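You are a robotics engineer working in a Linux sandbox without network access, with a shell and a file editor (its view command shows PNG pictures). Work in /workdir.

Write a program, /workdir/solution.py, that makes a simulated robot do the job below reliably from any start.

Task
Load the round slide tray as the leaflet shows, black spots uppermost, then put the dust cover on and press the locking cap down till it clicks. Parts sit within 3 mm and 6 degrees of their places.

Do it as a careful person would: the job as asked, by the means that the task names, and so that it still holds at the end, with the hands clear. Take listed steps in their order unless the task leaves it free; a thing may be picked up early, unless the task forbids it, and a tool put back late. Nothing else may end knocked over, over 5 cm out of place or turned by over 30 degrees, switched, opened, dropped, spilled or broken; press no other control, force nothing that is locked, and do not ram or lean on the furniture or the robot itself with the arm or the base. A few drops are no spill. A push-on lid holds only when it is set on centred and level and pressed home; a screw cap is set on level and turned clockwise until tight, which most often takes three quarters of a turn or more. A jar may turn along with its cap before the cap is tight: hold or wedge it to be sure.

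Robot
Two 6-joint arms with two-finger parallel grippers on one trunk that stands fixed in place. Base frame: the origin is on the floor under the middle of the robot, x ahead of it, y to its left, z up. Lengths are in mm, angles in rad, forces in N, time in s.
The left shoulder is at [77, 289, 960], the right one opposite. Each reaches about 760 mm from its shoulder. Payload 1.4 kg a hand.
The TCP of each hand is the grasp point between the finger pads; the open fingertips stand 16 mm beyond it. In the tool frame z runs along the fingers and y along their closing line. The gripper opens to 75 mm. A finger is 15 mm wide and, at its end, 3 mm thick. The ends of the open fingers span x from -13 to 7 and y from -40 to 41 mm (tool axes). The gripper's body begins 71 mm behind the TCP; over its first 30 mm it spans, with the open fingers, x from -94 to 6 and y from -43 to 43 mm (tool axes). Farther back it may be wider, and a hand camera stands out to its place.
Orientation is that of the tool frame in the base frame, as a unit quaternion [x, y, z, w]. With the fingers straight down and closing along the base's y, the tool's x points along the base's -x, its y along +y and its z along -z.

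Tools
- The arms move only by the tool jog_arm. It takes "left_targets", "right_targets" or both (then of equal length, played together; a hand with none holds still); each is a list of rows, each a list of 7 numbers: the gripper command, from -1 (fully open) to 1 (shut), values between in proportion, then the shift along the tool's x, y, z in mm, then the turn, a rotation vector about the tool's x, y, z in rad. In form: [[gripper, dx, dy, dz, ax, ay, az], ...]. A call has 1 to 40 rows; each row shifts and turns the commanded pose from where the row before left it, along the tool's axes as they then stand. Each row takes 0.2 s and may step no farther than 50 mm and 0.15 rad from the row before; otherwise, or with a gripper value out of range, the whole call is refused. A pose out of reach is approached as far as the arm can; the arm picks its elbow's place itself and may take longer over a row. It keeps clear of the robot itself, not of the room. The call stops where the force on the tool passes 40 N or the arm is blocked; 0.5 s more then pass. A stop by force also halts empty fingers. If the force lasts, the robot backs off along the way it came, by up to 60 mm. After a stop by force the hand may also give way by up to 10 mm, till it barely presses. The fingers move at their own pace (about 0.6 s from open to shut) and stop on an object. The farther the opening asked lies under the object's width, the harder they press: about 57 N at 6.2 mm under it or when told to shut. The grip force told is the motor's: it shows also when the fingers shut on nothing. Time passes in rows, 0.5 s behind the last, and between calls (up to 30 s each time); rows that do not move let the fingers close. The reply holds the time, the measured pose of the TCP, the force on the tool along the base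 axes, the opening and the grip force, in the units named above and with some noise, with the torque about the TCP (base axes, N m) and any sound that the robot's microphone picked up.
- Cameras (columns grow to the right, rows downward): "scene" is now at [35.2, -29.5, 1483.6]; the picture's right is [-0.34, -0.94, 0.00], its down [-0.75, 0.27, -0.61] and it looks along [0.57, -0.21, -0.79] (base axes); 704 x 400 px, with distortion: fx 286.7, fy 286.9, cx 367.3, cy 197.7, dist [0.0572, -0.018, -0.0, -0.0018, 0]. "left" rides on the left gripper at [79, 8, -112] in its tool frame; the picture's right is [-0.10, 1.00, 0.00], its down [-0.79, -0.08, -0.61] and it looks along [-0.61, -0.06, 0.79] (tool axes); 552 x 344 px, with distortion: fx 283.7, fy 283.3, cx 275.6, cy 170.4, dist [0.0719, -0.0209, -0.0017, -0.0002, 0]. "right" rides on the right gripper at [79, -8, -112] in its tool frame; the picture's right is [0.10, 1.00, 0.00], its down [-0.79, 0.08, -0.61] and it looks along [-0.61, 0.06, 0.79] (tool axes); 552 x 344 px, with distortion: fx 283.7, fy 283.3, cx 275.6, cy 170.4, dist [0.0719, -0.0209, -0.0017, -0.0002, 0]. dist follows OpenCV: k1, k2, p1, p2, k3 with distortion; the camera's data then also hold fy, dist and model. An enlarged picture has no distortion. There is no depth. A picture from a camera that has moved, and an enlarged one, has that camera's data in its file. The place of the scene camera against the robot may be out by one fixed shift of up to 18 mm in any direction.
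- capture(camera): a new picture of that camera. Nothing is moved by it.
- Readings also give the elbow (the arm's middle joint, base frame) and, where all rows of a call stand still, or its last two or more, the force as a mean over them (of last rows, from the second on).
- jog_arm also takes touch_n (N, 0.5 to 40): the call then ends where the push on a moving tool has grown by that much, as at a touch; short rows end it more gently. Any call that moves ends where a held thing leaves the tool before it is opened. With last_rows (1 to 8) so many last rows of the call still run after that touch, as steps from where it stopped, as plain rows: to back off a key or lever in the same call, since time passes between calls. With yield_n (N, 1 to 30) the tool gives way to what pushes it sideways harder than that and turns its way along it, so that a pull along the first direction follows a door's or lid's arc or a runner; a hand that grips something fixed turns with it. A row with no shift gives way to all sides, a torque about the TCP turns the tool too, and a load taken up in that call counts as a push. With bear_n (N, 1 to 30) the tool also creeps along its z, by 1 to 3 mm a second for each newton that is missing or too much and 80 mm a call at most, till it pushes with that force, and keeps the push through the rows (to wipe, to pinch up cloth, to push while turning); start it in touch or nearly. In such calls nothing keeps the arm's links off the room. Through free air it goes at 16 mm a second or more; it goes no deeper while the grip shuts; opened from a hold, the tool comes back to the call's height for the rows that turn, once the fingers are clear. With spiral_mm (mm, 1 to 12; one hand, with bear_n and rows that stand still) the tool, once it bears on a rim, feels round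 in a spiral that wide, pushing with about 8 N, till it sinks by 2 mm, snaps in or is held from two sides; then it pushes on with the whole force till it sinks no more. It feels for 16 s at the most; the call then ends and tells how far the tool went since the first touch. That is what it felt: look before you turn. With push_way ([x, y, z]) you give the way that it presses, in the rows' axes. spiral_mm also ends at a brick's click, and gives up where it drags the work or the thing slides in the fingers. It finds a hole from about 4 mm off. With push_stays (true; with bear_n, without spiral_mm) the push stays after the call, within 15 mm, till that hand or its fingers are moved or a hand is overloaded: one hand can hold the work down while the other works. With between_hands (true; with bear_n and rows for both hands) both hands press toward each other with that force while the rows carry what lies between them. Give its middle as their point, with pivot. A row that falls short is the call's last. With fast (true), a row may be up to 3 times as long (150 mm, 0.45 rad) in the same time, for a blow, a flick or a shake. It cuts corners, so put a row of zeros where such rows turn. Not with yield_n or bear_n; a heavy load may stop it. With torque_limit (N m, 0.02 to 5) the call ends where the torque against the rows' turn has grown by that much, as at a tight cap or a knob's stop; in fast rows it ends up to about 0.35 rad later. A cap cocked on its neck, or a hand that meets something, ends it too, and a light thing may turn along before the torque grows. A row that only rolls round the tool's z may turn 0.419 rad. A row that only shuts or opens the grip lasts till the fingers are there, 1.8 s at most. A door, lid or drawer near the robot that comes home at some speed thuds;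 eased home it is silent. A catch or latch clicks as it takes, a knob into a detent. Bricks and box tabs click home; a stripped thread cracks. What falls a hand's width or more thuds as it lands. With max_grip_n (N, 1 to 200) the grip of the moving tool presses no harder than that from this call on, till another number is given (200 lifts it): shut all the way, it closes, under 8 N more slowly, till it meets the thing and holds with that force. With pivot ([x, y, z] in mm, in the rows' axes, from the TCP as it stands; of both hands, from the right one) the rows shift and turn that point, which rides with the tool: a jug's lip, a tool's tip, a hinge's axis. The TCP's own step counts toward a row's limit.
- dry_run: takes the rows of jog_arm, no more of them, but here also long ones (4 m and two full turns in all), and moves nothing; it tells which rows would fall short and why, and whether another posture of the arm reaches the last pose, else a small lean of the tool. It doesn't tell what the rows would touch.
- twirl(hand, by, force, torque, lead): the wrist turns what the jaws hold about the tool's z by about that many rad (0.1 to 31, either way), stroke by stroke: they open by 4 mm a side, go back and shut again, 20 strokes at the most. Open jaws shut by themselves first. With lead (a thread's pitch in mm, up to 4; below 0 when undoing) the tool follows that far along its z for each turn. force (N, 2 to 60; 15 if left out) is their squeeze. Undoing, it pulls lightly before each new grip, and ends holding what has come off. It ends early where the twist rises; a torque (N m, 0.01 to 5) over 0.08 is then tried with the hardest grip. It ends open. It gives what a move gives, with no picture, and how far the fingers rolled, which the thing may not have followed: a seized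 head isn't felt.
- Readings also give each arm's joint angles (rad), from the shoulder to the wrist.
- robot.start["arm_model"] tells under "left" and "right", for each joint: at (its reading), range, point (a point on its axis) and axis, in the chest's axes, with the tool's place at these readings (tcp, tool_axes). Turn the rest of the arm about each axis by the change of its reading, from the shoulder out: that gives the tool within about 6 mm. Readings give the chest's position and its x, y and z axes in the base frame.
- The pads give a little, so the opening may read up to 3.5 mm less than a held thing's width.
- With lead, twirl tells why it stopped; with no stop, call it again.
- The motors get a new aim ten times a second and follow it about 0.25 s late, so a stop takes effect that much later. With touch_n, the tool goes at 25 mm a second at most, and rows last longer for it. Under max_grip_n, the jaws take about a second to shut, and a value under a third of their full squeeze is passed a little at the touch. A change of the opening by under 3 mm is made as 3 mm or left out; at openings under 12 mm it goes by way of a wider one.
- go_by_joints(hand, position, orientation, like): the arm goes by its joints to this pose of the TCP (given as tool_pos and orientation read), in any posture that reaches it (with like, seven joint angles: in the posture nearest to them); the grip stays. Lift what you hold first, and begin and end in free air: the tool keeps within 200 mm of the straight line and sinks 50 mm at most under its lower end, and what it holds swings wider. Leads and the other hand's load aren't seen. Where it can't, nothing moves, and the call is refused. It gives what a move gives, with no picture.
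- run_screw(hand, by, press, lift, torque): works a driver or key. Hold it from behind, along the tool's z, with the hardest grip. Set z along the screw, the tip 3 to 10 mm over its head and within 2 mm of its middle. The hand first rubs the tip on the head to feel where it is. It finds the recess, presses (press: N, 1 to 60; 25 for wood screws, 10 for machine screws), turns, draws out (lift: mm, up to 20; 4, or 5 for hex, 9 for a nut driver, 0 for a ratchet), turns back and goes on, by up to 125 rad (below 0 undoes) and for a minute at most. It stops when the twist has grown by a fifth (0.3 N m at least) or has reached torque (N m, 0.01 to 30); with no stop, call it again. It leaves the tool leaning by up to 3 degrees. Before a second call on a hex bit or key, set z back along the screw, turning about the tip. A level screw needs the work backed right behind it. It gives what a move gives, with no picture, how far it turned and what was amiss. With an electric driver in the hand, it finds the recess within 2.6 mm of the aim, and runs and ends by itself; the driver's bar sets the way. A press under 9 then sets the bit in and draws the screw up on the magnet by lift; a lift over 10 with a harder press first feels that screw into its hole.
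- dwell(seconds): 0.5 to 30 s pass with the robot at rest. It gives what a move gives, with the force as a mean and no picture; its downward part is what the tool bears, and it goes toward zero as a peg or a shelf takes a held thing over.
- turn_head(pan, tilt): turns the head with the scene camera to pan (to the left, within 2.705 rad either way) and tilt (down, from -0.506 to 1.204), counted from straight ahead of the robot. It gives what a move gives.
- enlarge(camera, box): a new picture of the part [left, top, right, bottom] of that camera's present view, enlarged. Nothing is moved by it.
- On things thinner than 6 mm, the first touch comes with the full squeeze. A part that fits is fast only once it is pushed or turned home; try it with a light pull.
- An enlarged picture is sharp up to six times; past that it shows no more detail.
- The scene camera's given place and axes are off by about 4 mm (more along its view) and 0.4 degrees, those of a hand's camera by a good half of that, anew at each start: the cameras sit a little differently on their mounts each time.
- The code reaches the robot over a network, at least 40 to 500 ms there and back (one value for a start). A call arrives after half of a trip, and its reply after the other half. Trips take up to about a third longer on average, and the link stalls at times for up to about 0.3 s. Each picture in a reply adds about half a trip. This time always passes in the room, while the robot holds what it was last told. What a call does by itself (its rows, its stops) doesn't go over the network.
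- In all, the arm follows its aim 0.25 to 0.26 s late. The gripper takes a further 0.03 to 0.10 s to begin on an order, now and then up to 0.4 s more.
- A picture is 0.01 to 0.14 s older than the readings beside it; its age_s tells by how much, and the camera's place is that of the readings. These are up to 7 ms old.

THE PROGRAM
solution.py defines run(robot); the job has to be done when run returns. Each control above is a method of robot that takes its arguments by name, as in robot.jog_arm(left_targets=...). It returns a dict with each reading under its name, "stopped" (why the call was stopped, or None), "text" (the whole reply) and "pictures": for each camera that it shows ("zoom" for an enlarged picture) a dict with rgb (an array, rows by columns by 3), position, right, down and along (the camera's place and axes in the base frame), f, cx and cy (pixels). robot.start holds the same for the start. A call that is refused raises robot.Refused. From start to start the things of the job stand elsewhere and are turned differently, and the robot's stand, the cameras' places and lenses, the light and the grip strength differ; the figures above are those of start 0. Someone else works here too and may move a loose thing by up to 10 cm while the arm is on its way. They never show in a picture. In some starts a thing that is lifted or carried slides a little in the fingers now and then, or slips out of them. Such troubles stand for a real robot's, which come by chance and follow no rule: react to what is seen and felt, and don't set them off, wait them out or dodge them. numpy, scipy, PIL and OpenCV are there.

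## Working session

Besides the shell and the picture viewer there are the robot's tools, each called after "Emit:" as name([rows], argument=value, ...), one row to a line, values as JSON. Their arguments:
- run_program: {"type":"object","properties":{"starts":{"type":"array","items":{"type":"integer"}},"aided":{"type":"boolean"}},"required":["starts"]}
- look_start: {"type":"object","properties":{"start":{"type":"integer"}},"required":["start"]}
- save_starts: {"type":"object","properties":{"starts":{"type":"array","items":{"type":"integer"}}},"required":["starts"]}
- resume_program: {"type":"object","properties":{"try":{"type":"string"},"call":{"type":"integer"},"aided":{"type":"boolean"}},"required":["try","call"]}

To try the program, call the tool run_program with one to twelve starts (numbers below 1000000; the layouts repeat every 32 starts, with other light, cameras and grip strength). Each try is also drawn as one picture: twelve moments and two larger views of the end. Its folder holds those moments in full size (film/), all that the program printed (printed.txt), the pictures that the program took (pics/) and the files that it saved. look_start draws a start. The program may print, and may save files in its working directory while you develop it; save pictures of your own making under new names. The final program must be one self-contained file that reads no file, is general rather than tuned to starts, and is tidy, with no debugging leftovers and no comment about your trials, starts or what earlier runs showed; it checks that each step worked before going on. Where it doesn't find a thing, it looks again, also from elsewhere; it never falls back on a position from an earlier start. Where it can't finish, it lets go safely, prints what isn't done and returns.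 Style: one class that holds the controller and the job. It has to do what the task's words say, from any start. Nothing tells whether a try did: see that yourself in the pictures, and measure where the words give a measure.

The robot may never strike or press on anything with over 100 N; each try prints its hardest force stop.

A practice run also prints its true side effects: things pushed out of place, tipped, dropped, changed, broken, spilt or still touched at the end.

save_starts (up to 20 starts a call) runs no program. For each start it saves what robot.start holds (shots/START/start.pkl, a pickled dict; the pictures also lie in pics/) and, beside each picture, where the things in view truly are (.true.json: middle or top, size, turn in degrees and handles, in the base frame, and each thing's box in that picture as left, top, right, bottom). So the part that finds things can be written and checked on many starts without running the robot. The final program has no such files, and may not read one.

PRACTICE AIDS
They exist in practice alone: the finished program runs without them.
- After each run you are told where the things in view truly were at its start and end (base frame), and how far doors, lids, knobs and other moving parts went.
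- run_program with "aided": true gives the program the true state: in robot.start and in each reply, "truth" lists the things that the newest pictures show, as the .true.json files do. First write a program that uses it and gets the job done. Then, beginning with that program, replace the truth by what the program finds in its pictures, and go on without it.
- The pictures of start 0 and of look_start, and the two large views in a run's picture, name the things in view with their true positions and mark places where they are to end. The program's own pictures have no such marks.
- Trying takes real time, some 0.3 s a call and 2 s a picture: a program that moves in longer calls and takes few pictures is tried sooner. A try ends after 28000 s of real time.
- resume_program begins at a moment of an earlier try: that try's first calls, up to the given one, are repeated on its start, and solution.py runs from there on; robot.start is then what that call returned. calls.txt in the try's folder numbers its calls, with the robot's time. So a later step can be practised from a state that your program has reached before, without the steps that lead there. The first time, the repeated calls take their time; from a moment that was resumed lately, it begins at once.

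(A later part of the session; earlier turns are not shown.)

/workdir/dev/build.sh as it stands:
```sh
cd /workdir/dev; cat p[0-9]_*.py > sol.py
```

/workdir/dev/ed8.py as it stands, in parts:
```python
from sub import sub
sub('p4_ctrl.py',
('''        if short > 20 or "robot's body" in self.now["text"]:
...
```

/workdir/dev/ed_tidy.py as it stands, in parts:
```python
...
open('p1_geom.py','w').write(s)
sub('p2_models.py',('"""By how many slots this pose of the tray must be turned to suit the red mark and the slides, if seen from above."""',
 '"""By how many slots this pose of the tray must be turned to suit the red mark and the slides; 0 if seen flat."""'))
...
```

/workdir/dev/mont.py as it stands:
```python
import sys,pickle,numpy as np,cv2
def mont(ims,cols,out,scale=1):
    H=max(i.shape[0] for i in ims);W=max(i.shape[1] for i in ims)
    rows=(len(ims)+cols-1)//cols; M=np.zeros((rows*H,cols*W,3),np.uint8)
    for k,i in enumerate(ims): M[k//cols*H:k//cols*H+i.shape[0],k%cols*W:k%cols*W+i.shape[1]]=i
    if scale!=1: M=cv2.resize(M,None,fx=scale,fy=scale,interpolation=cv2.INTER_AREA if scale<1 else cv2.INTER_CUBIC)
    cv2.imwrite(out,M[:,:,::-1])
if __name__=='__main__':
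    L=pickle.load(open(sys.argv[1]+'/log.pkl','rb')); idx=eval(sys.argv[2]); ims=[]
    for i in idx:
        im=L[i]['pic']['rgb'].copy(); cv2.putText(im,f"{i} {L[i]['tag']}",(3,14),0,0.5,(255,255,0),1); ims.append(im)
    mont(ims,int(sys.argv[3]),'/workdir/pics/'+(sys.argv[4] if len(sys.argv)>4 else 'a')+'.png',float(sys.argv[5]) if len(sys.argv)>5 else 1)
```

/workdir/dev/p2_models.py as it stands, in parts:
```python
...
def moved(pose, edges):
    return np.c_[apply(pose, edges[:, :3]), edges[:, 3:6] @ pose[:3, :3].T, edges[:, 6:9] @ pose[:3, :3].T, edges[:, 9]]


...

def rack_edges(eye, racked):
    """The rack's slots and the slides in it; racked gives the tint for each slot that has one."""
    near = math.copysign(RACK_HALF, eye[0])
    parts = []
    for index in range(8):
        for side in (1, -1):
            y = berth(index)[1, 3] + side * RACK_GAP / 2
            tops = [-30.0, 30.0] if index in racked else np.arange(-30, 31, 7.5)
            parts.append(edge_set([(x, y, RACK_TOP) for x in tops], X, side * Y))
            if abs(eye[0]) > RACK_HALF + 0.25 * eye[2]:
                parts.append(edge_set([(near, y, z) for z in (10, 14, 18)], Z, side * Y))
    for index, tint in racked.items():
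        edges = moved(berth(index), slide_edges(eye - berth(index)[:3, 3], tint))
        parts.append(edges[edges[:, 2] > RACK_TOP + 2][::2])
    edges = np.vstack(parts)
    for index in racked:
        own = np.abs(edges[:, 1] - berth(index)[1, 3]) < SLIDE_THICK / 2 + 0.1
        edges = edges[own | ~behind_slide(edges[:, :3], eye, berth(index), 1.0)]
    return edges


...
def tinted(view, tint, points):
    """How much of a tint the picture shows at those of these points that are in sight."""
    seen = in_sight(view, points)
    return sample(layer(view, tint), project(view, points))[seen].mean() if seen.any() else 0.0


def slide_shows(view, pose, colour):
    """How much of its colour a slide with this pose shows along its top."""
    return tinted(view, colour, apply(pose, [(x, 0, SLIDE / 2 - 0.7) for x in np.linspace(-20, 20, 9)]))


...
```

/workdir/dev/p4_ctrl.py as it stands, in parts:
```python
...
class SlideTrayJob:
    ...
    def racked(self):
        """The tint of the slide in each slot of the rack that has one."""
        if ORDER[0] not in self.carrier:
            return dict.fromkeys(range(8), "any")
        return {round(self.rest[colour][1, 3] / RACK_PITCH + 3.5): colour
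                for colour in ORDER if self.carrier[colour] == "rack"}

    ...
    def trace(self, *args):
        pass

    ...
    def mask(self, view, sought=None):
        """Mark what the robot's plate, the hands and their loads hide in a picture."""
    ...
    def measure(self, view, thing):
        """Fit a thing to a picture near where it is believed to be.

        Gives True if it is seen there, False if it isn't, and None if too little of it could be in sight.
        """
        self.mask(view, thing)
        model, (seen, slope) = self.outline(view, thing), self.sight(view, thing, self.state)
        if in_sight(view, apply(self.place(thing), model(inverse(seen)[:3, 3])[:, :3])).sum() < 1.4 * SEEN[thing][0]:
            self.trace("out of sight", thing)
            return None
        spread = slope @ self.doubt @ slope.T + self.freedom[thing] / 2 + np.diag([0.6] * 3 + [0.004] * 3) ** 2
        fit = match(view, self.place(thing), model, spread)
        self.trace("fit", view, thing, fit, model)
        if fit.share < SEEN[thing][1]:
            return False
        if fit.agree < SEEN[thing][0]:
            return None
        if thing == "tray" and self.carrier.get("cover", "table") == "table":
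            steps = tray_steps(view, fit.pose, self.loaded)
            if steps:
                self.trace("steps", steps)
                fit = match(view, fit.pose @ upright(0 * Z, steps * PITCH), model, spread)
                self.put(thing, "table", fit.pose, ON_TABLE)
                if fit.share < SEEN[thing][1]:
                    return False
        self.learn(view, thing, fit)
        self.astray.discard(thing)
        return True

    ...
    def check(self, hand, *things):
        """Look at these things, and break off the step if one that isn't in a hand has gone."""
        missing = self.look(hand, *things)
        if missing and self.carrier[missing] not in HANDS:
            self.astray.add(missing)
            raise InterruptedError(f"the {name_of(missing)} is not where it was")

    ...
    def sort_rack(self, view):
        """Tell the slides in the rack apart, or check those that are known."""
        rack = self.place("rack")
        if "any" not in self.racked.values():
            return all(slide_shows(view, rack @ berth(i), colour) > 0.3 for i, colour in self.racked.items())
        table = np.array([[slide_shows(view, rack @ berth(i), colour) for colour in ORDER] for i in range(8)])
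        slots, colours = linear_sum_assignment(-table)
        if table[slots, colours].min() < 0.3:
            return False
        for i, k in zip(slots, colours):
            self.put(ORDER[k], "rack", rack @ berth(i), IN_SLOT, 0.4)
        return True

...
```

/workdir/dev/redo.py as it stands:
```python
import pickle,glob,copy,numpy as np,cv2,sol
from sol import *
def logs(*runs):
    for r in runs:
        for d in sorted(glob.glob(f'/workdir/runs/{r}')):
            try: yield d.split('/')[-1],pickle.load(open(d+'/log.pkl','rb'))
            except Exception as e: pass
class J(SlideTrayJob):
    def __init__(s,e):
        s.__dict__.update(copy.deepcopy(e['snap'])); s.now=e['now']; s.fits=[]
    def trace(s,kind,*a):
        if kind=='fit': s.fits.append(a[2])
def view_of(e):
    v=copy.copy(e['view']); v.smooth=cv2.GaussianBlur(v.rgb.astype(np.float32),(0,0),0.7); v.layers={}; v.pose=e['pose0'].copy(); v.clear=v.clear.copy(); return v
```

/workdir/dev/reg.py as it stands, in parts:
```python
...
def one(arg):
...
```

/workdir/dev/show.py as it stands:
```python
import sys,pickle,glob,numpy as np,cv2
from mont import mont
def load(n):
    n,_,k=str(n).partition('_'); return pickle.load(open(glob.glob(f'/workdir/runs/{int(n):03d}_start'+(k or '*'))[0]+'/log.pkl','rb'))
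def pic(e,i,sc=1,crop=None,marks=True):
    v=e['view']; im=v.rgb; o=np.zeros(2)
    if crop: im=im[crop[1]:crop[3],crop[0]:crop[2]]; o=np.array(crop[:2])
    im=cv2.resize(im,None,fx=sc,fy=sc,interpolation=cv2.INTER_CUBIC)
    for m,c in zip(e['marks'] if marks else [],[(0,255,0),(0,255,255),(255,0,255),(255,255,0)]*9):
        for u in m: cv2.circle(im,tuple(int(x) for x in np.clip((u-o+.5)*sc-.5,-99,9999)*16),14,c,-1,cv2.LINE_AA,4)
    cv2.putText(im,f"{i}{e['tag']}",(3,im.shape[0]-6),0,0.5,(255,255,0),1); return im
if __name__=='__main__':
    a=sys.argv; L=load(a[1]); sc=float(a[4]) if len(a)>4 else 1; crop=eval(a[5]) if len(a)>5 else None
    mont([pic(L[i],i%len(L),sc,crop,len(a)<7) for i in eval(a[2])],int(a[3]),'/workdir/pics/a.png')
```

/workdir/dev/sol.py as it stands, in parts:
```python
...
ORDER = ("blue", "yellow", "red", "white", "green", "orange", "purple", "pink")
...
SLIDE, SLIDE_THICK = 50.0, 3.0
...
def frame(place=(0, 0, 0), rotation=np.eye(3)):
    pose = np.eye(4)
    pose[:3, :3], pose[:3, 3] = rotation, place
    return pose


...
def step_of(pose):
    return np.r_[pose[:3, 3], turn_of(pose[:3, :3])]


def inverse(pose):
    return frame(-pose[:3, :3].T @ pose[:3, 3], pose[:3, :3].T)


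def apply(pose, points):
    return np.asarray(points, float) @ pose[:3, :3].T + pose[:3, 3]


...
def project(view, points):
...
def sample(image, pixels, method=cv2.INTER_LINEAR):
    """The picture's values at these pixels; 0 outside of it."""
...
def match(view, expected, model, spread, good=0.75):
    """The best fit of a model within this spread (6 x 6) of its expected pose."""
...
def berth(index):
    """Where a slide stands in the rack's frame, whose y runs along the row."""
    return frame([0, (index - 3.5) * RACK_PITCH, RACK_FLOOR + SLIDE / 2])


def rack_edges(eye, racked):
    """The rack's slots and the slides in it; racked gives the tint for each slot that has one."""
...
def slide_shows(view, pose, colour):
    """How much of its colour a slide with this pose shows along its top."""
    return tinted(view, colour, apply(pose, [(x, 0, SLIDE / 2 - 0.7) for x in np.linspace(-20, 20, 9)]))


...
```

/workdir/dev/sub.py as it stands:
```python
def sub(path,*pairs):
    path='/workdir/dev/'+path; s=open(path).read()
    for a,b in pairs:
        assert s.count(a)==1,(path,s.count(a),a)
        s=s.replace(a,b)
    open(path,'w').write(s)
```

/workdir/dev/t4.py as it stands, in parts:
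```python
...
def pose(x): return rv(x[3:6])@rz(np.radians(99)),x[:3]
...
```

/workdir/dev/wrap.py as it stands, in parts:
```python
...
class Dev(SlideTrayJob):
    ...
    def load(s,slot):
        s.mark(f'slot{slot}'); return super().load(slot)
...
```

```bash
cd /workdir; sed -n '27,63p' runs/051_start54/trace.txt | cut -c1-110 | grep -v settle;  sed -n '160,180p' runs/051_start54/trace.txt | cut -c1-110; sed -n '225,262p' runs/051_start54/trace.txt | cut -c1-110| grep -v settle; cd dev; python3 show.py 51_54 "[11,16,26,27,32,69]" 2 1.3
```

```text
#17 left rack n=120 share=0.75 [ 0.1 -0.7 -0.6] [0.5 0.1 0.2]
#18 left tray n=278 share=0.89 [-1.   2.1  0.3] [ 0.   0.1 -0.2]
#18 left blue n=25 share=1.00 [-0.6 -0.1  1.2] [-0.1  3.1  0.1]
#19 right tray n=272 share=0.90 [-0.1  0.1 -0.7] [ 0.2 -0.1 -0. ]
#19 right blue n=56 share=0.97 [-0.1  0.  -1.3] [ 0.1 -0.1  0. ]
#20 left tray n=224 share=0.88 [0.2 0.8 0.1] [-0.   0.  -0.1]
#20 left blue n=23 share=0.92 [ 0.  -0.   0.2] [ 0.2 -1.5  0. ]
[51] t=86.0 entered 13 [0. 0.] [-0.2 -0.1  1.1]
#21 left tray n=167 share=0.82 [0.7 0.3 0.3] [-0.   0.1 -0. ]
[54] t=88.1 down [ 0.  -0.6 -0.6]
#22 left tray n=174 share=0.78 [ 0.3 -2.9  0.9] [-0.1  0.1  0.2]
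#22 left blue n=16 share=0.94 [-0.5  0.2 -0.2] [-0.2 -0.1  0.4]
#23 right tray n=267 share=0.89 [-0.5 -0.5  0.9] [ 0.  -0.1 -0.1]
#23 right blue n=29 share=0.88 [-0.3 -0.  -0.7] [-0.1  0.   0.2]
[59] t=93.1 released blue [-0.4  0.  -0.6 -0.1 -0.1  0.1]
[59] t=93.1 MARK slot1
[59] t=93.1 plan yellow left 30.0 70.38 None
[59] t=93.1 turn right 70.38 15.0
#24 right tray n=256 share=0.90 [-1.9  0.7 -0.2] [ 0.1 -0.  -0.2]
[67] t=109.5 gripped tray 11.2
[72] t=117.8 rise [-2.9  0.6  1.7]
[74] t=120.5 rise [-4.   1.   0.9]
#25 right tray n=256 share=0.87 [ 1.3  3.  -0.1] [-0.  -0.1 -1.4]
[78] t=125.9 plan yellow left 30.0 0.0 None
#60 scene rack n=99 share=0.46 [ 17.  -39.7  -0.3] [-0.1 -0.  -0.1]
#62 scene rack n=181 share=0.82 [ 4.6  0.3 -0.2] [ 0.1  0.  -0. ]
#62 scene rack n=179 share=0.81 [  4.9 -36.2  -0.3] [ 0.1  0.  -0. ]
    surprise 0 20
#62 scene rack n=109 share=0.50 [ -4.1 -36.8   0.2] [-0.1  0.  -0. ]
#63 scene rack n=180 share=0.82 [ 3.4 -0.5 -0.3] [0.1 0.  0. ]
#63 scene rack n=110 share=0.51 [ -4.9 -35.6   0. ] [-0.1  0.  -0. ]
#63 scene rack n=108 share=0.50 [ 19.4 -35.5   0. ] [-0.1  0.   0. ]
#64 scene rack n=176 share=0.80 [ -0.3 -37.4  -0.3] [0.2 0.  0. ]
    surprise 0 22
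#64 scene rack n=93 share=0.42 [ 3.5 35.7 -0.3] [-0.2 -0.   6. ]
#64 scene rack n=102 share=0.47 [-2.2 36.7 -0.1] [-0.  0. -3.]
#65 scene rack n=17 share=0.07 [-11.2  76.8   0.3] [ 0.  -0.  -2.3]
#65 scene rack n=25 share=0.11 [-59.7  39.6  -0.2] [-0. -0.  3.]
#65 scene rack n=27 share=0.12 [-64.6  23.1  -0.2] [-0.1  0.  -2.1]
#66 scene rack n=110 share=0.51 [ -4.1 -35.8   0. ] [-0.1  0.  -0. ]
#66 scene rack n=111 share=0.51 [ 20.2 -35.6  -0. ] [-0.1  0.  -0. ]
#66 scene rack n=96 share=0.44 [ 15.2 -43.3  -0.3] [-0.1 -0.  -0.2]
#68 left rack n=169 share=0.76 [-4.3  0.7 -0.7] [ 0.3 -0.1  5.2]
[139] t=208.9 MARK slot1
[139] t=208.9 plan yellow left 30.0 0.0 None
#85 scene rack n=101 share=0.45 [17.3 36.5  0.1] [-0.   0.  -3.2]
#87 scene rack n=182 share=0.83 [ 2.6 -0.3 -0.2] [ 0.   0.  -0.1]
#87 scene rack n=183 share=0.83 [  2.9 -36.8  -0.2] [ 0.   0.  -0.1]
    surprise 0 21
#87 scene rack n=109 share=0.50 [ -4.2 -35.9   0. ] [-0.   0.  -0.1]
#88 scene rack n=181 share=0.82 [ 3.8 -0.5 -0.3] [ 0.1  0.  -0.2]
#88 scene rack n=104 share=0.48 [ -5.3 -35.7  -0. ] [-0.   0.  -0.2]
#88 scene rack n=104 share=0.48 [ 19.  -35.5  -0.1] [-0.   0.  -0.2]
#89 scene rack n=179 share=0.81 [  4.2 -36.   -0.3] [ 0.1  0.  -0.2]
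    surprise 0 20
#89 scene rack n=79 share=0.36 [ 2.4 -1.8  0.1] [-0.1 -0.   5.6]
#89 scene rack n=102 share=0.47 [-2.4 36.7 -0. ] [-0.  -0.  -3.1]
#90 scene rack n=104 share=0.48 [ -4.3 -35.9  -0.1] [-0.1  0.  -0.1]
#90 scene rack n=104 share=0.48 [ 18.1 -35.4  -0.1] [-0.1  0.  -0.1]
#90 scene rack n=100 share=0.46 [ 15.  -43.4  -0.5] [-0.1 -0.  -0.2]
#91 scene rack n=96 share=0.44 [ 0.3 33.8 -0.1] [-0.1 -0.   5.8]
#91 scene rack n=103 share=0.47 [-1.5 36.5 -0. ] [ 0.   0.  -3.2]
#91 scene rack n=55 share=0.25 [ 37.8 -38.1  -0. ] [ 0.2 -0.  -4.6]
#93 scene rack n=180 share=0.82 [ 5.4  0.4 -0.4] [ 0.1  0.  -0.2]
#93 scene rack n=104 share=0.48 [ -4.6 -34.8  -0.4] [-0.1 -0.  -0.3]
#93 scene rack n=182 share=0.83 [  3.7 -35.8  -0.4] [ 0.1  0.  -0.2]
    surprise 0 20
#94 scene rack n=181 share=0.82 [ 4.3  0.6 -0.4] [ 0.2  0.1 -0.2]
#94 scene rack n=103 share=0.47 [ -3.7 -35.1  -0.3] [-0.1 -0.  -0.2]
#94 scene rack n=103 share=0.47 [ 18.3 -36.6  -0.2] [-0.1 -0.  -0.2]
#95 scene rack n=104 share=0.47 [-2.6 35.1 -0.2] [-0.2 -0.   2.8]
#95 scene rack n=104 share=0.47 [-4.   1.5 -0.2] [-0.2 -0.  -3.2]
#95 scene rack n=103 share=0.46 [12.1  0.1 -0.2] [-0.2 -0.  -3.2]
#96 scene rack n=180 share=0.82 [  4.4 -36.9  -0.4] [ 0.1  0.  -0.2]
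    surprise 0 22
#96 scene rack n=93 share=0.42 [-3.2 35.3 -0.1] [-0.1 -0.   2.8]
#96 scene rack n=101 share=0.46 [-0.7 37.2  0. ] [-0.   0.  -3.2]
#97 scene rack n=104 share=0.48 [ -4.7 -34.9  -0.2] [-0.1 -0.  -0.2]
#97 scene rack n=102 share=0.47 [ 17.3 -36.4  -0.2] [-0.1 -0.  -0.2]
#97 scene rack n=98 share=0.45 [ 15.2 -40.5  -0.3] [-0.1 -0.  -0.2]
#99 scene rack n=183 share=0.83 [ 4.4  1.5 -0.1] [0.2 0.  2.8]
#99 scene rack n=103 share=0.47 [ -5.6 -35.5   0.3] [-0.2 -0.  -3.2]
#99 scene rack n=181 share=0.82 [  4.6 -34.8  -0.1] [0.2 0.  2.8]
```

View /workdir/pics/a.png

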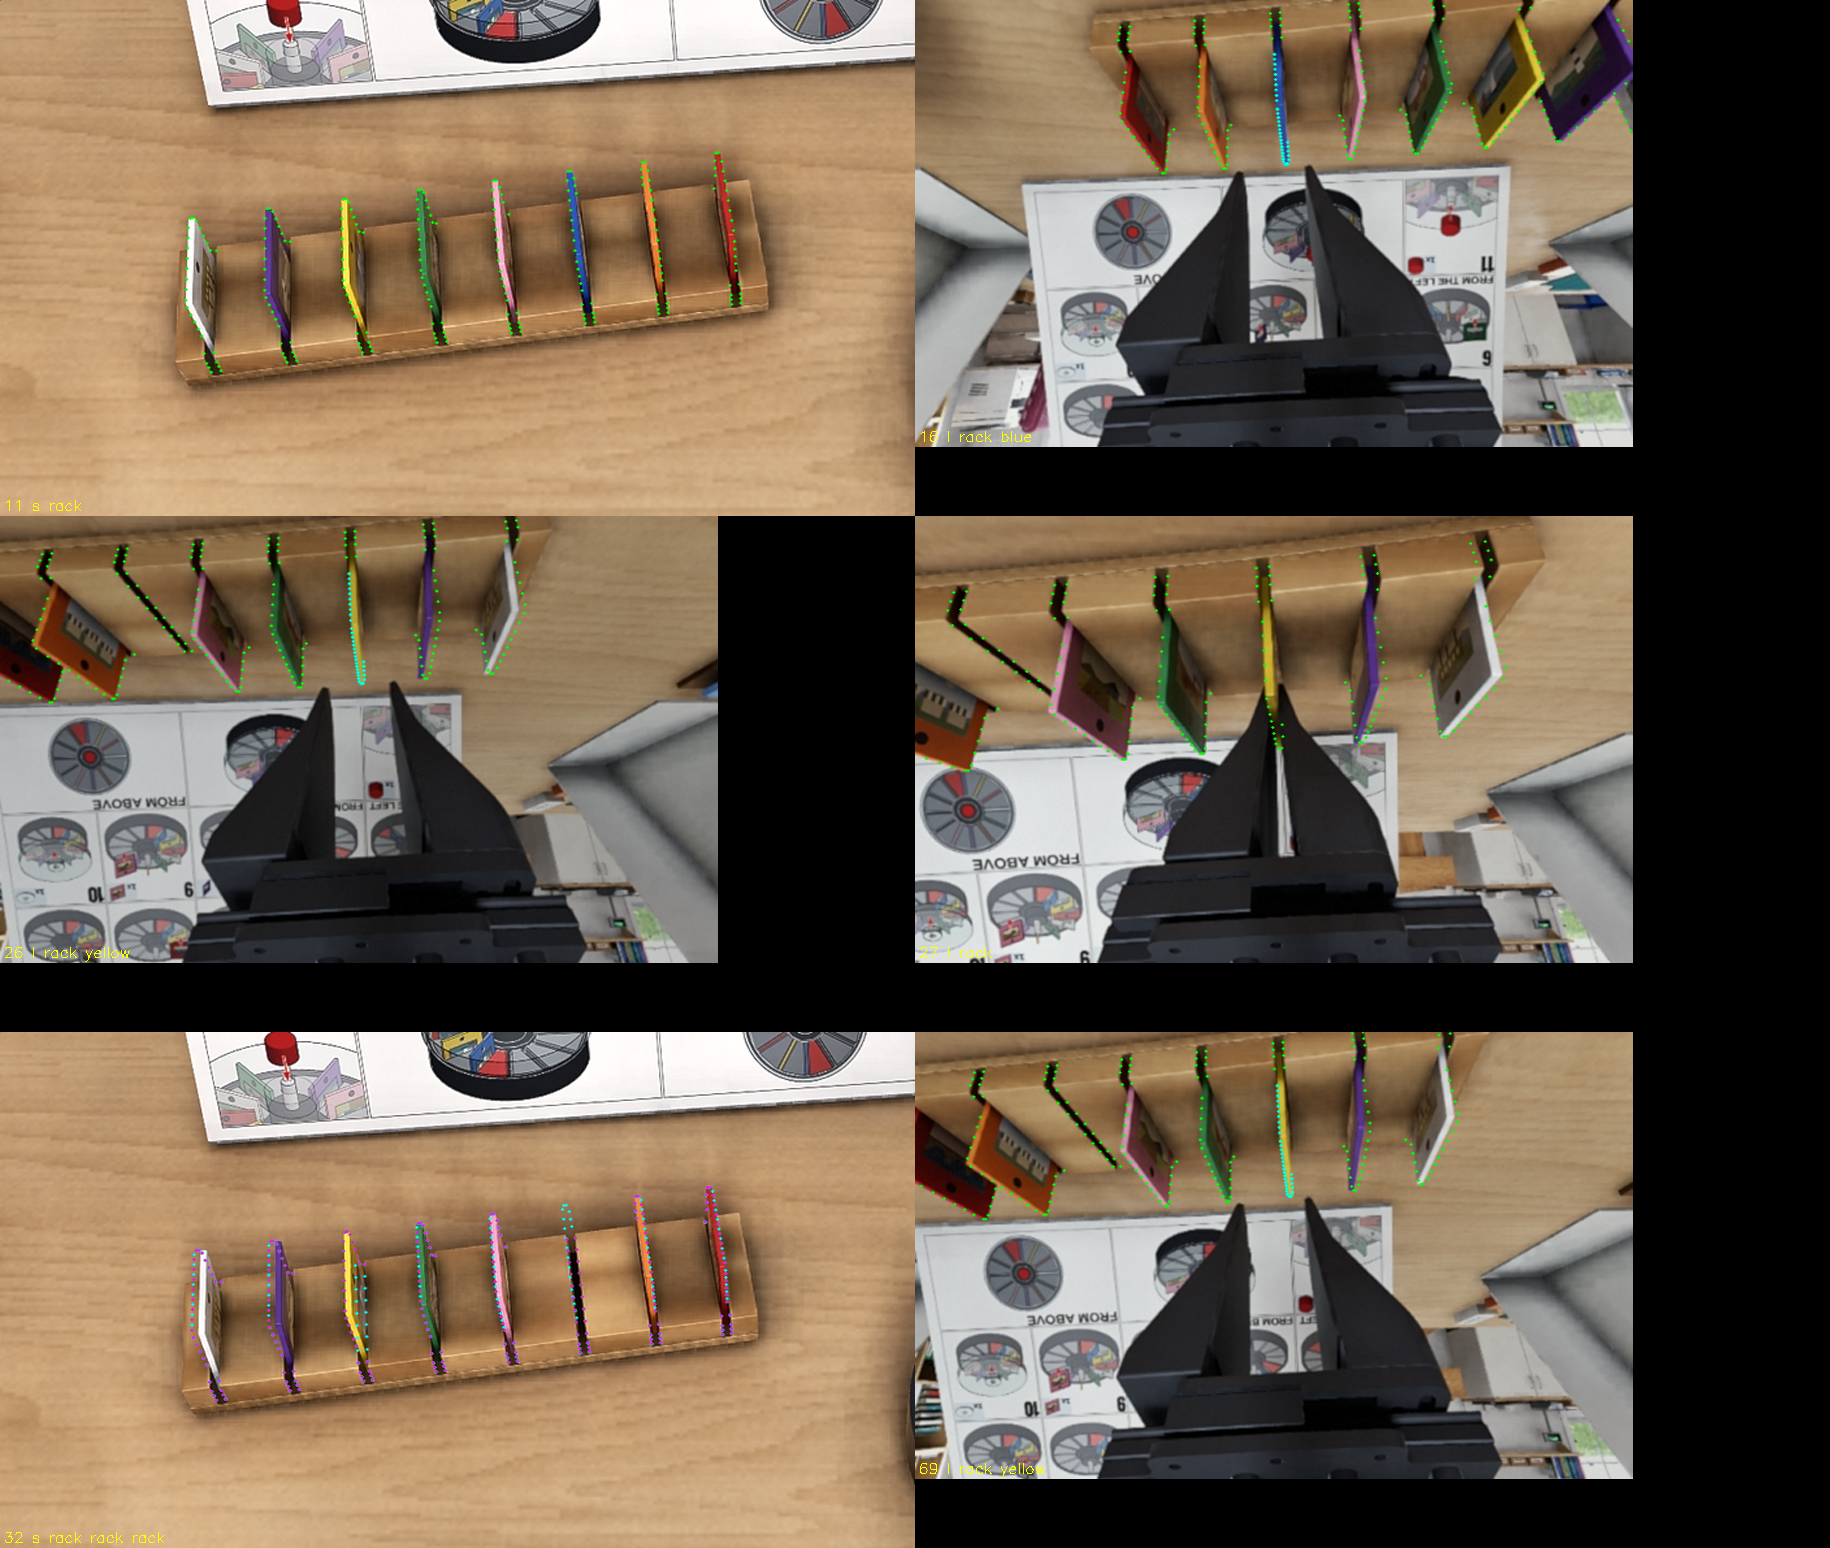

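```bash
cd /workdir; grep -n -A7 "plan white\|plan purple" runs/051_start54/trace.txt | cut -c1-110; python3 - <<'EOF'
import glob,re,numpy as np
sh={};lean=[]
for f in sorted(glob.glob('/workdir/runs/0[3-5]*/trace.txt')):
    prev=None
    for l in open(f):
        m=re.match(r'#(\d+) (\w+) (\w+) n=(\d+) share=([\d.]+) \[(.*?)\] \[(.*?)\]',l)
        if m:
            k=m[3] if m[3] in('tray','rack','cover','cap') else 'slide'
            if k=='slide' and prev and prev[3]=='rack' and prev[1]==m[1]:
                k='slide in rack'; lean.append((abs(float(m[7].split()[0])),m[6],f.split('/')[3],m[1],m[5]))
            if m[2]!='scene': sh.setdefault(k,[]).append((float(m[5]),f.split('/')[3][1:].replace('start',''),m[1]))
            prev=m
for k,v in sh.items():
    a=np.array([x[0] for x in v]); print(k,len(a),np.percentile(a,[1,2,5,10,50]),sorted(x for x in v if x[0]>0.3)[:14])
print(sorted(lean)[-12:])
EOF
```

```text
356:[253] t=363.4 plan white left 35.0 0.0 None
357-#128 left rack n=126 share=0.85 [ 0.1  1.8 -1.2] [ 0.1 -0.1 -0.2]
358-#128 left white n=34 share=1.00 [0.6 0.5 0.3] [ 0.5 -0.2  0.2]
359-    settle 22 [ 0.5  1.4 -2.7] [-0.3 -0.3  0.1]
360-    settle 8 [1.4 0.3 0.6] [-0.3 -0.4  0.1]
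361-    settle 0 [0.4 0.2 1.2] [-0.1 -0.2  0. ]
362-[261] t=379.2 gripped white 2.0
363-#129 left rack n=73 share=0.72 [-0.5 -0.6 -0.6] [-0.1 -0.  -0.4]
--
459:[355] t=521.4 plan purple left 35.0 0.0 None
460-#154 left rack n=143 share=0.87 [ 0.6  2.  -0.7] [ 0.5 -0.   0.1]
461-#154 left purple n=33 share=0.97 [2.6 0.2 1.5] [-0.1 -1.  -0. ]
462-    settle 22 [ 1.2  1.7 -0.6] [-0.7 -0.4 -0.2]
463-    settle 8 [-0.6  1.3 -0.8] [-0.4  0.   0.1]
464-    settle 0 [0.7 0.2 1.2] [ 0.1 -0.3 -0. ]
465-[363] t=537.6 gripped purple 2.0
466-#155 left rack n=96 share=0.83 [-0.3  0.3 -0.7] [ 0.4 -0.1  0.1]
tray 3438 [0.6337 0.69   0.73   0.78   0.87  ] [(0.31, '32_47', '74'), (0.31, '40_104', '77'), (0.34, '32_47', '65'), (0.36, '32_47', '103'), (0.4, '32_47', '47'), (0.4, '32_47', '85'), (0.44, '32_47', '94'), (0.46, '37_64', '41'), (0.57, '40_101', '100'), (0.58, '50_48', '100'), (0.58, '51_55', '98'), (0.59, '31_2', '107'), (0.59, '50_48', '95'), (0.6, '35_39', '91')]
rack 766 [0.71 0.74 0.76 0.8  0.9 ] [(0.58, '51_54', '27'), (0.59, '51_54', '70'), (0.6, '37_72', '35'), (0.62, '37_72', '34'), (0.66, '51_54', '26'), (0.68, '38_76', '49'), (0.7, '51_54', '69'), (0.71, '40_106', '42'), (0.71, '51_51', '53'), (0.71, '51_80', '29'), (0.72, '40_111', '17'), (0.72, '50_48', '29'), (0.72, '51_54', '129'), (0.73, '40_111', '25')]
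slide in rack 387 [0.8458 0.88   0.91   0.94   1.    ] [(0.45, '32_47', '125'), (0.51, '31_15', '56'), (0.79, '32_6', '42'), (0.82, '37_70', '42'), (0.85, '35_38', '42'), (0.88, '32_15', '42'), (0.88, '35_43', '44'), (0.88, '37_76', '16'), (0.88, '51_80', '56'), (0.91, '31_15', '42'), (0.91, '31_2', '78'), (0.91, '32_12', '16'), (0.91, '32_15', '24'), (0.91, '32_47', '42')]
slide 1924 [0.6  0.71 0.77 0.82 0.96] [(0.36, '32_47', '110'), (0.36, '32_47', '83'), (0.4, '31_15', '54'), (0.42, '32_47', '101'), (0.43, '32_47', '72'), (0.44, '32_47', '81'), (0.44, '32_47', '92'), (0.45, '32_15', '54'), (0.45, '32_47', '63'), (0.5, '32_15', '52'), (0.5, '32_47', '45'), (0.5, '32_47', '54'), (0.53, '35_47', '23'), (0.53, '40_111', '74')]
cover 343 [0.33   0.3484 0.461  0.552  0.89  ] [(0.31, '39_33', '10'), (0.33, '32_6', '97'), (0.33, '35_38', '93'), (0.34, '32_6', '95'), (0.34, '37_65', '102'), (0.35, '32_6', '99'), (0.37, '37_65', '104'), (0.38, '35_38', '91'), (0.38, '37_70', '91'), (0.43, '37_70', '93'), (0.43, '38_34', '95'), (0.43, '38_34', '97'), (0.44, '35_41', '97'), (0.44, '38_33', '102')]
cap 331 [0.546 0.566 0.75  0.85  0.96 ] [(0.53, '32_6', '102'), (0.54, '32_6', '108'), (0.56, '32_5', '97'), (0.56, '32_6', '101'), (0.56, '32_6', '114'), (0.57, '31_8', '95'), (0.59, '32_5', '96'), (0.6, '31_8', '94'), (0.6, '32_6', '115'), (0.68, '31_8', '96'), (0.68, '31_8', '98'), (0.7, '31_8', '100'), (0.72, '32_6', '118'), (0.73, '37_72', '98')]
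[(0.8, '0.3 0.1 0. ', '037_start78', '44', '1.00'), (0.9, ' 0.1  0.  -0.2', '040_start98', '24', '1.00'), (0.9, '-0.   0.2  0. ', '040_start104', '16', '1.00'), (0.9, '-0.   0.3 -0. ', '038_start33', '81', '0.94'), (1.0, '-0.1 -0.5  0. ', '051_start49', '70', '1.00'), (1.0, '0.2 0.4 0. ', '038_start33', '63', '0.97'), (1.1, ' 0.1  0.2 -0. ', '037_start70', '50', '0.97'), (1.2, '2.  0.1 1.3', '037_start70', '68', '1.00'), (1.5, ' 0.  -0.1  0. ', '037_start72', '52', '1.00'), (2.4, '-0.9  1.2  0.2', '038_start76', '49', '0.94'), (3.5, '-0.5 -1.7  0. ', '037_start72', '78', '0.97'), (3.7, '-1.  -2.  -0.2', '037_start72', '34', '1.00')]
```

```bash
cd /workdir/dev; cat > t51.py <<'EOF'
from show import *
from wrap import *
L=load('51_54')
def V(i):
    v=copy.copy(L[i]['view']); v.smooth=cv2.GaussianBlur(v.rgb.astype(np.float32),(0,0),0.7); v.layers={}; return v
for i in (11,32,33):
    v=V(i); rack=L[32]['places']['rack']; racked=L[32]['racked']
    f=match(v,rack,lambda e: rack_edges(e,racked),np.diag([10,10,3,.01,.01,.03])**2)
    print(i,f.share,{c:round(float(slide_shows(v,f.pose@berth(k),c)),2) for k,c in racked.items()})
    for k,c in racked.items():
        p=project(v,apply(f.pose@berth(k),[(x,0,24.3) for x in (-15,0,15)])); print('   ',c,sample(v.smooth,p).round().tolist())
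ims=[pic(L[27],27,3,(200,0,480,180)),pic(L[26],26,3,(160,0,440,180)),pic(L[27],27,3,(200,0,480,180),False),pic(L[32],32,3,(120,120,400,300),False)]
mont(ims,2,'/workdir/pics/a.png')
EOF
python3 t51.py
```

```text
11 0.9181818181818182 {'yellow': 0.88, 'red': 0.93, 'white': 1.0, 'green': 0.97, 'orange': 0.9, 'purple': 0.99, 'pink': 0.87}
    yellow [[253.0, 235.0, 82.0], [251.0, 223.0, 77.0], [248.0, 222.0, 77.0]]
    red [[193.0, 46.0, 44.0], [189.0, 45.0, 42.0], [183.0, 44.0, 40.0]]
    white [[254.0, 254.0, 254.0], [254.0, 254.0, 253.0], [255.0, 254.0, 254.0]]
    green [[66.0, 139.0, 84.0], [67.0, 142.0, 85.0], [65.0, 136.0, 81.0]]
    orange [[239.0, 135.0, 62.0], [247.0, 144.0, 64.0], [238.0, 133.0, 59.0]]
    purple [[101.0, 61.0, 157.0], [97.0, 59.0, 151.0], [94.0, 58.0, 147.0]]
    pink [[250.0, 183.0, 209.0], [249.0, 179.0, 206.0], [251.0, 179.0, 205.0]]
32 0.8318181818181818 {'yellow': 0.85, 'red': 0.94, 'white': 0.07, 'green': 0.97, 'orange': 0.91, 'purple': 0.13, 'pink': 0.9}
    yellow [[251.0, 230.0, 80.0], [250.0, 230.0, 82.0], [252.0, 234.0, 85.0]]
    red [[194.0, 47.0, 45.0], [184.0, 44.0, 41.0], [177.0, 42.0, 38.0]]
    white [[168.0, 128.0, 88.0], [148.0, 107.0, 69.0], [153.0, 117.0, 86.0]]
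    green [[67.0, 138.0, 84.0], [67.0, 140.0, 83.0], [65.0, 135.0, 80.0]]
    orange [[242.0, 137.0, 61.0], [238.0, 132.0, 59.0], [238.0, 134.0, 60.0]]
    purple [[94.0, 66.0, 45.0], [152.0, 114.0, 84.0], [132.0, 97.0, 70.0]]
    pink [[251.0, 180.0, 208.0], [251.0, 180.0, 207.0], [246.0, 170.0, 198.0]]
33 0.8272727272727273 {'yellow': 0.86, 'red': 0.94, 'white': 0.08, 'green': 0.96, 'orange': 0.91, 'purple': 0.15, 'pink': 0.88}
    yellow [[251.0, 228.0, 83.0], [246.0, 222.0, 79.0], [249.0, 222.0, 79.0]]
    red [[187.0, 45.0, 43.0], [185.0, 44.0, 41.0], [175.0, 41.0, 38.0]]
    white [[160.0, 123.0, 86.0], [143.0, 105.0, 70.0], [150.0, 115.0, 85.0]]
    green [[63.0, 131.0, 78.0], [67.0, 138.0, 83.0], [65.0, 134.0, 80.0]]
    orange [[242.0, 137.0, 62.0], [239.0, 134.0, 59.0], [237.0, 133.0, 61.0]]
    purple [[98.0, 68.0, 50.0], [156.0, 118.0, 87.0], [131.0, 96.0, 74.0]]
    pink [[252.0, 183.0, 209.0], [252.0, 181.0, 208.0], [248.0, 173.0, 200.0]]
```

View /workdir/pics/a.png

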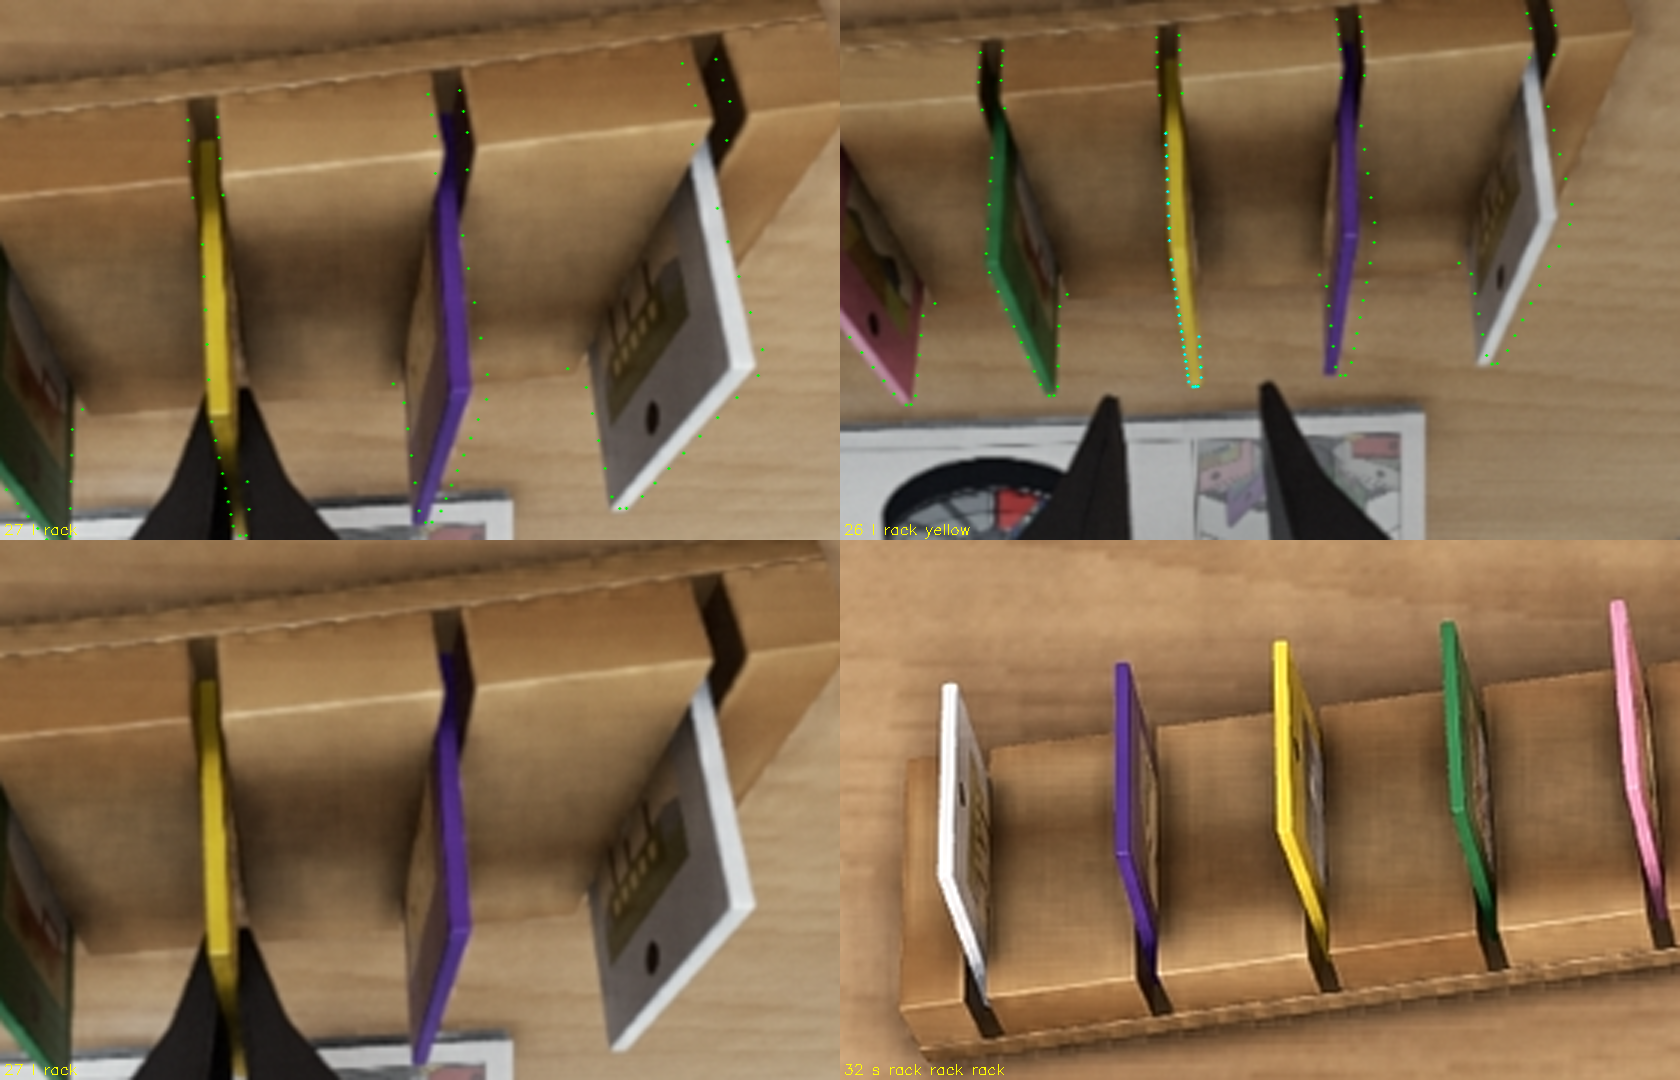

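```bash
cd /workdir/dev; cat > ed9.py <<'EOF'
from sub import sub
sub('p2_models.py',
('''    """How much of its colour a slide with this pose shows along its top."""
    return tinted(view, colour, apply(pose, [(x, 0, SLIDE / 2 - 0.7) for x in np.linspace(-20, 20, 9)]))
''','''    """How much of its colour a slide with this pose shows along its top, which may lean to either side."""
    top = np.outer(np.linspace(-20, 20, 9), X) + (SLIDE / 2 - 0.7) * Z
    return max(tinted(view, colour, apply(pose, top + lean * Y)) for lean in (0, 2, -2, 4, -4))
'''),
('''def rack_edges(eye, racked):
    """The rack's slots and the slides in it; racked gives the tint for each slot that has one."""
''','''def rack_edges(eye, racked, slides=True):
    """The rack's slots and, if wanted, the slides in it; racked gives the tint for each slot that has one."""
'''),
('''    for index, tint in racked.items():
        edges = moved(''','''    for index, tint in racked.items() if slides else ():
        edges = moved('''))
sub('p4_ctrl.py',
('''        self.trace("fit", view, thing, fit, model)
''','''        if thing == "rack" and fit.share < 0.7:  # its slides may lean, so go by its slots alone
            self.trace("slots", fit.share)
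            fit = match(view, fit.pose, lambda eye: rack_edges(eye, self.racked, False), spread, 0)
        self.trace("fit", view, thing, fit, model)
'''),
('''            self.astray.add(missing)
''','''            self.astray.update({missing, self.carrier[missing]} - {"table"})
'''))
EOF
python3 ed9.py; sh build.sh; cat reg.py | head -60; cat regs.py | head -40
```

```text
import sys,os
os.environ['OMP_NUM_THREADS']='1'; os.environ['OPENBLAS_NUM_THREADS']='1'
from redo import *
from multiprocessing import Pool
cv2.setNumThreads(1)
class K(J):
    def trace(s,kind,*a):
        if kind=='fit': s.cur.update(n=a[2].agree,share=a[2].share,d=step_of(inverse(s.place(a[1]))@a[2].pose))
        if kind=='surprise': s.cur.setdefault('sur',a[1])
def one(arg):
    d,only=arg; out=[]
    try: L=pickle.load(open(d+'/log.pkl','rb'))
    except Exception: return out
    for i,e in enumerate(L):
        things=e['tag'].split()[1:]
        if not things or (only and not set(things)&set(only)): continue
        j=K(e); v=view_of(e)
        if any(t not in j.carrier or t in j.astray and j.carrier[t]=='table' for t in things) or len(set(things))<len(things) or v.camera=='scene': continue
        for t in things:
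            j.cur=dict(run=d.split('/')[-1],i=i,thing=t,cam=v.camera,car=j.carrier[t],own=j.carrier[t]==v.camera)
            j.cur['ok']=j.measure(v,t); out.append(j.cur)
    return out
if __name__=='__main__':
    ds=[d for r in sys.argv[2].split(',') for d in sorted(glob.glob(f'/workdir/runs/{r}'))]
    with Pool(2) as p: R=sum(p.map(one,[(d,sys.argv[3:]) for d in ds],1),[])
    pickle.dump(R,open(f'/tmp/reg_{sys.argv[1]}.pkl','wb')); print(len(R))
import pickle,sys,numpy as np
from collections import defaultdict
ORDER = ("blue", "yellow", "red", "white", "green", "orange", "purple", "pink")
for name in sys.argv[1:]:
    R=pickle.load(open(f'/tmp/reg_{name}.pkl','rb')); G=defaultdict(list)
    for r in R:
        if 'share' in r: G[(r['thing'] if r['thing'] not in ORDER or r['thing']=='white' else 'slide', 'own' if r['own'] else 'watched' if r['car'] in('left','right') else r['car'])].append(r)
    print(name)
    for k in sorted(G):
        g=G[k]; s=np.array([r['share'] for r in g]); d=np.array([np.linalg.norm(r['d'][:3]) for r in g])
        print(f"  {k[0]:6}{k[1]:8} n={len(g):4} share p0/5/50 {np.percentile(s,[0,5,50]).round(2)} d p50/95/100 {np.percentile(d,[50,95,100]).round(1)} fail {sum(r['ok'] is False for r in g)} surprised {sum(r.get('sur',0)>20 for r in g)} weak+surprised {sum(r.get('sur',0)>20 and r['share']<.7 for r in g)}")
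```

```bash
cd /workdir/dev; cat > t52.py <<'EOF'
import os; os.environ['OMP_NUM_THREADS']='1'
from redo import *
from show import load
R={0:[],1:[],-1:[]}; H=[]
for d in sorted(glob.glob('/workdir/runs/0[45][0-9]_*/log.pkl')):
    try: L=pickle.load(open(d,'rb'))
    except Exception: continue
    k=[i for i,e in enumerate(L) if e['tag'].startswith(' s rack')]
    if not k or k[0]>30 or 'blue' not in L[k[0]+1]['places']: continue
    e=L[k[0]]; v=view_of(e); rack=L[k[0]+1]['places']['rack']; anyr=dict.fromkeys(range(8),'any')
    sp=np.diag([10,10,3,.01,.01,.03])**2
    f=match(v,rack,lambda e: rack_edges(e,anyr),sp,0)
    for s in R:
        g=match(v,f.pose@frame(Y*36*s),lambda e: rack_edges(e,anyr),sp,0)
        h=match(v,g.pose,lambda e: rack_edges(e,anyr,False),sp,0)
        t=np.array([[slide_shows(v,h.pose@berth(i),c) for c in ORDER] for i in range(8)]); a,b=linear_sum_assignment(-t)
        R[s].append((g.share,h.share,t[a,b].min(),np.linalg.norm(h.pose[:3,3]-g.pose[:3,3])))
    for i,e in enumerate(L):
        if e['tag'][:7] in(' l rack',' r rack') and i%3==0:
            j=J(e); v=view_of(e); j.mask(v,'rack'); sp=np.diag([18,18,2,.01,.01,.08])**2
            g=match(v,e['places']['rack'],lambda y: rack_edges(y,e['racked']),sp); h=match(v,g.pose,lambda y: rack_edges(y,e['racked'],False),sp,0)
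            H.append((g.share,h.share,h.agree,*np.abs(step_of(inverse(g.pose)@h.pose)[:3])))
np.set_printoptions(precision=2)
for s in R: print(s,len(R[s]),np.percentile(R[s],[0,50,100],axis=0).T.tolist() and np.percentile(R[s],[0,50,100],axis=0).T.round(2).tolist())
print(len(H),np.percentile(H,[0,5,50,95,100],axis=0).T)
EOF
python3 t52.py
```

```text
0 22 [[0.88, 0.97, 0.98], [0.93, 1.0, 1.0], [0.71, 0.87, 0.97], [0.15, 0.44, 1.03]]
1 22 [[0.78, 0.85, 0.87], [0.83, 0.88, 0.93], [0.07, 0.11, 0.15], [0.11, 0.48, 1.17]]
-1 22 [[0.75, 0.85, 0.88], [0.81, 0.88, 0.89], [0.04, 0.14, 0.36], [0.2, 0.45, 1.02]]
123 [[6.14e-01 7.55e-01 8.91e-01 9.82e-01 1.00e+00]
 [8.94e-01 9.06e-01 9.53e-01 9.94e-01 1.00e+00]
 [3.90e+01 4.11e+01 7.00e+01 1.56e+02 1.67e+02]
 [4.71e-04 3.65e-03 7.66e-02 3.44e-01 1.05e+00]
 [5.18e-05 2.42e-03 4.09e-02 4.90e-01 8.68e-01]
 [6.58e-04 2.90e-03 9.65e-02 4.71e-01 1.51e+00]]
```

```bash
cd /workdir/dev; python3 - <<'EOF'
from sub import sub
sub('p4_ctrl.py',('fit.share < 0.7:  # its','fit.share < 0.8:  # its'),
('''colour) > 0.3 for i, colour''','''colour) > 0.45 for i, colour'''),
('''.min() < 0.3:''','''.min() < 0.45:'''))
EOF
sh build.sh; cat > t53.py <<'EOF'
import os; os.environ['OMP_NUM_THREADS']='1'
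from redo import *
out=[];ts=[]
for d in sorted(glob.glob('/workdir/runs/0[2-5][0-9]_*/log.pkl')):
    try: L=pickle.load(open(d,'rb'))
    except Exception: continue
    k=[i for i,e in enumerate(L) if e['tag'].startswith(' s rack')]
    if not k or k[0]>30 or k[0]+1>=len(L) or 'blue' not in L[k[0]+1]['places']: continue
    e=L[k[0]]; v=view_of(e); rack=L[k[0]+1]['places']['rack']; anyr=dict.fromkeys(range(8),'any')
    f=match(v,rack,lambda e: rack_edges(e,anyr),np.diag([10,10,3,.01,.01,.03])**2,0); r=[]
    for s in (0,1,-1):
        t=np.array([[slide_shows(v,f.pose@berth(i+s),c) for c in ORDER] for i in range(8)]); a,b=linear_sum_assignment(-t); r.append(t[a,b].min())
    out.append((round(float(r[0]),2),round(float(max(r[1:])),2),d.split('/')[3]))
print(len(out),sorted(out)[:6],sorted(out,key=lambda x:-x[1])[:6])
EOF
python3 t53.py; python3 reg.py a '05*' rack tray; python3 regs.py a
```

```text
71 [(0.71, 0.17, '046_start18'), (0.71, 0.17, '050_start18'), (0.75, 0.08, '040_start111'), (0.76, 0.36, '040_start104'), (0.79, 0.1, '035_start47'), (0.8, 0.21, '050_start48')] [(0.85, 0.45, '037_start65'), (0.76, 0.36, '040_start104'), (0.84, 0.31, '037_start76'), (0.84, 0.31, '038_start76'), (0.89, 0.29, '023_start12'), (0.89, 0.29, '032_start12')]
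1776
a
  cap   own      n=  24 share p0/5/50 [0.76 0.85 0.95] d p50/95/100 [0.5 1.4 1.9] fail 0 surprised 0 weak+surprised 0
  cap   tray     n=  24 share p0/5/50 [0.92 0.92 1.  ] d p50/95/100 [0.7 1.2 1.4] fail 0 surprised 0 weak+surprised 0
  cap   watched  n=  12 share p0/5/50 [0.89 0.91 0.96] d p50/95/100 [0.8 1.9 2. ] fail 0 surprised 0 weak+surprised 0
  cover own      n=  24 share p0/5/50 [0.52 0.52 0.6 ] d p50/95/100 [0.4 1.4 5.1] fail 0 surprised 0 weak+surprised 0
  cover tray     n=  24 share p0/5/50 [0.77 0.79 0.96] d p50/95/100 [0.8 1.4 1.9] fail 0 surprised 0 weak+surprised 0
  cover watched  n=  12 share p0/5/50 [0.63 0.65 0.75] d p50/95/100 [1.2 1.8 1.9] fail 0 surprised 0 weak+surprised 0
  rack  table    n= 196 share p0/5/50 [0.8  0.82 0.91] d p50/95/100 [1.1 3.6 5.9] fail 0 surprised 0 weak+surprised 0
  slide own      n= 168 share p0/5/50 [0.69 0.8  1.  ] d p50/95/100 [0.4 1.2 3.1] fail 0 surprised 0 weak+surprised 0
  slide rack     n=  86 share p0/5/50 [0.88 0.94 1.  ] d p50/95/100 [0.5 0.9 3. ] fail 0 surprised 0 weak+surprised 0
  slide tray     n= 168 share p0/5/50 [0.69 0.79 0.93] d p50/95/100 [0.7 1.9 2.5] fail 0 surprised 0 weak+surprised 0
  slide watched  n=  84 share p0/5/50 [0.59 0.82 0.93] d p50/95/100 [ 1.   1.9 12.6] fail 0 surprised 1 weak+surprised 1
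  tray  table    n= 882 share p0/5/50 [0.58 0.75 0.88] d p50/95/100 [ 1.1  3.5 31. ] fail 0 surprised 3 weak+surprised 0
  white own      n=  24 share p0/5/50 [1. 1. 1.] d p50/95/100 [0.5 1.  1. ] fail 0 surprised 0 weak+surprised 0
  white rack     n=  12 share p0/5/50 [0.94 0.94 1.  ] d p50/95/100 [0.9 1.6 1.9] fail 0 surprised 0 weak+surprised 0
  white tray     n=  24 share p0/5/50 [0.88 0.9  1.  ] d p50/95/100 [0.5 1.2 1.2] fail 0 surprised 0 weak+surprised 0
  white watched  n=  12 share p0/5/50 [0.85 0.86 0.96] d p50/95/100 [1.7 2.3 2.4] fail 0 surprised 0 weak+surprised 0
```

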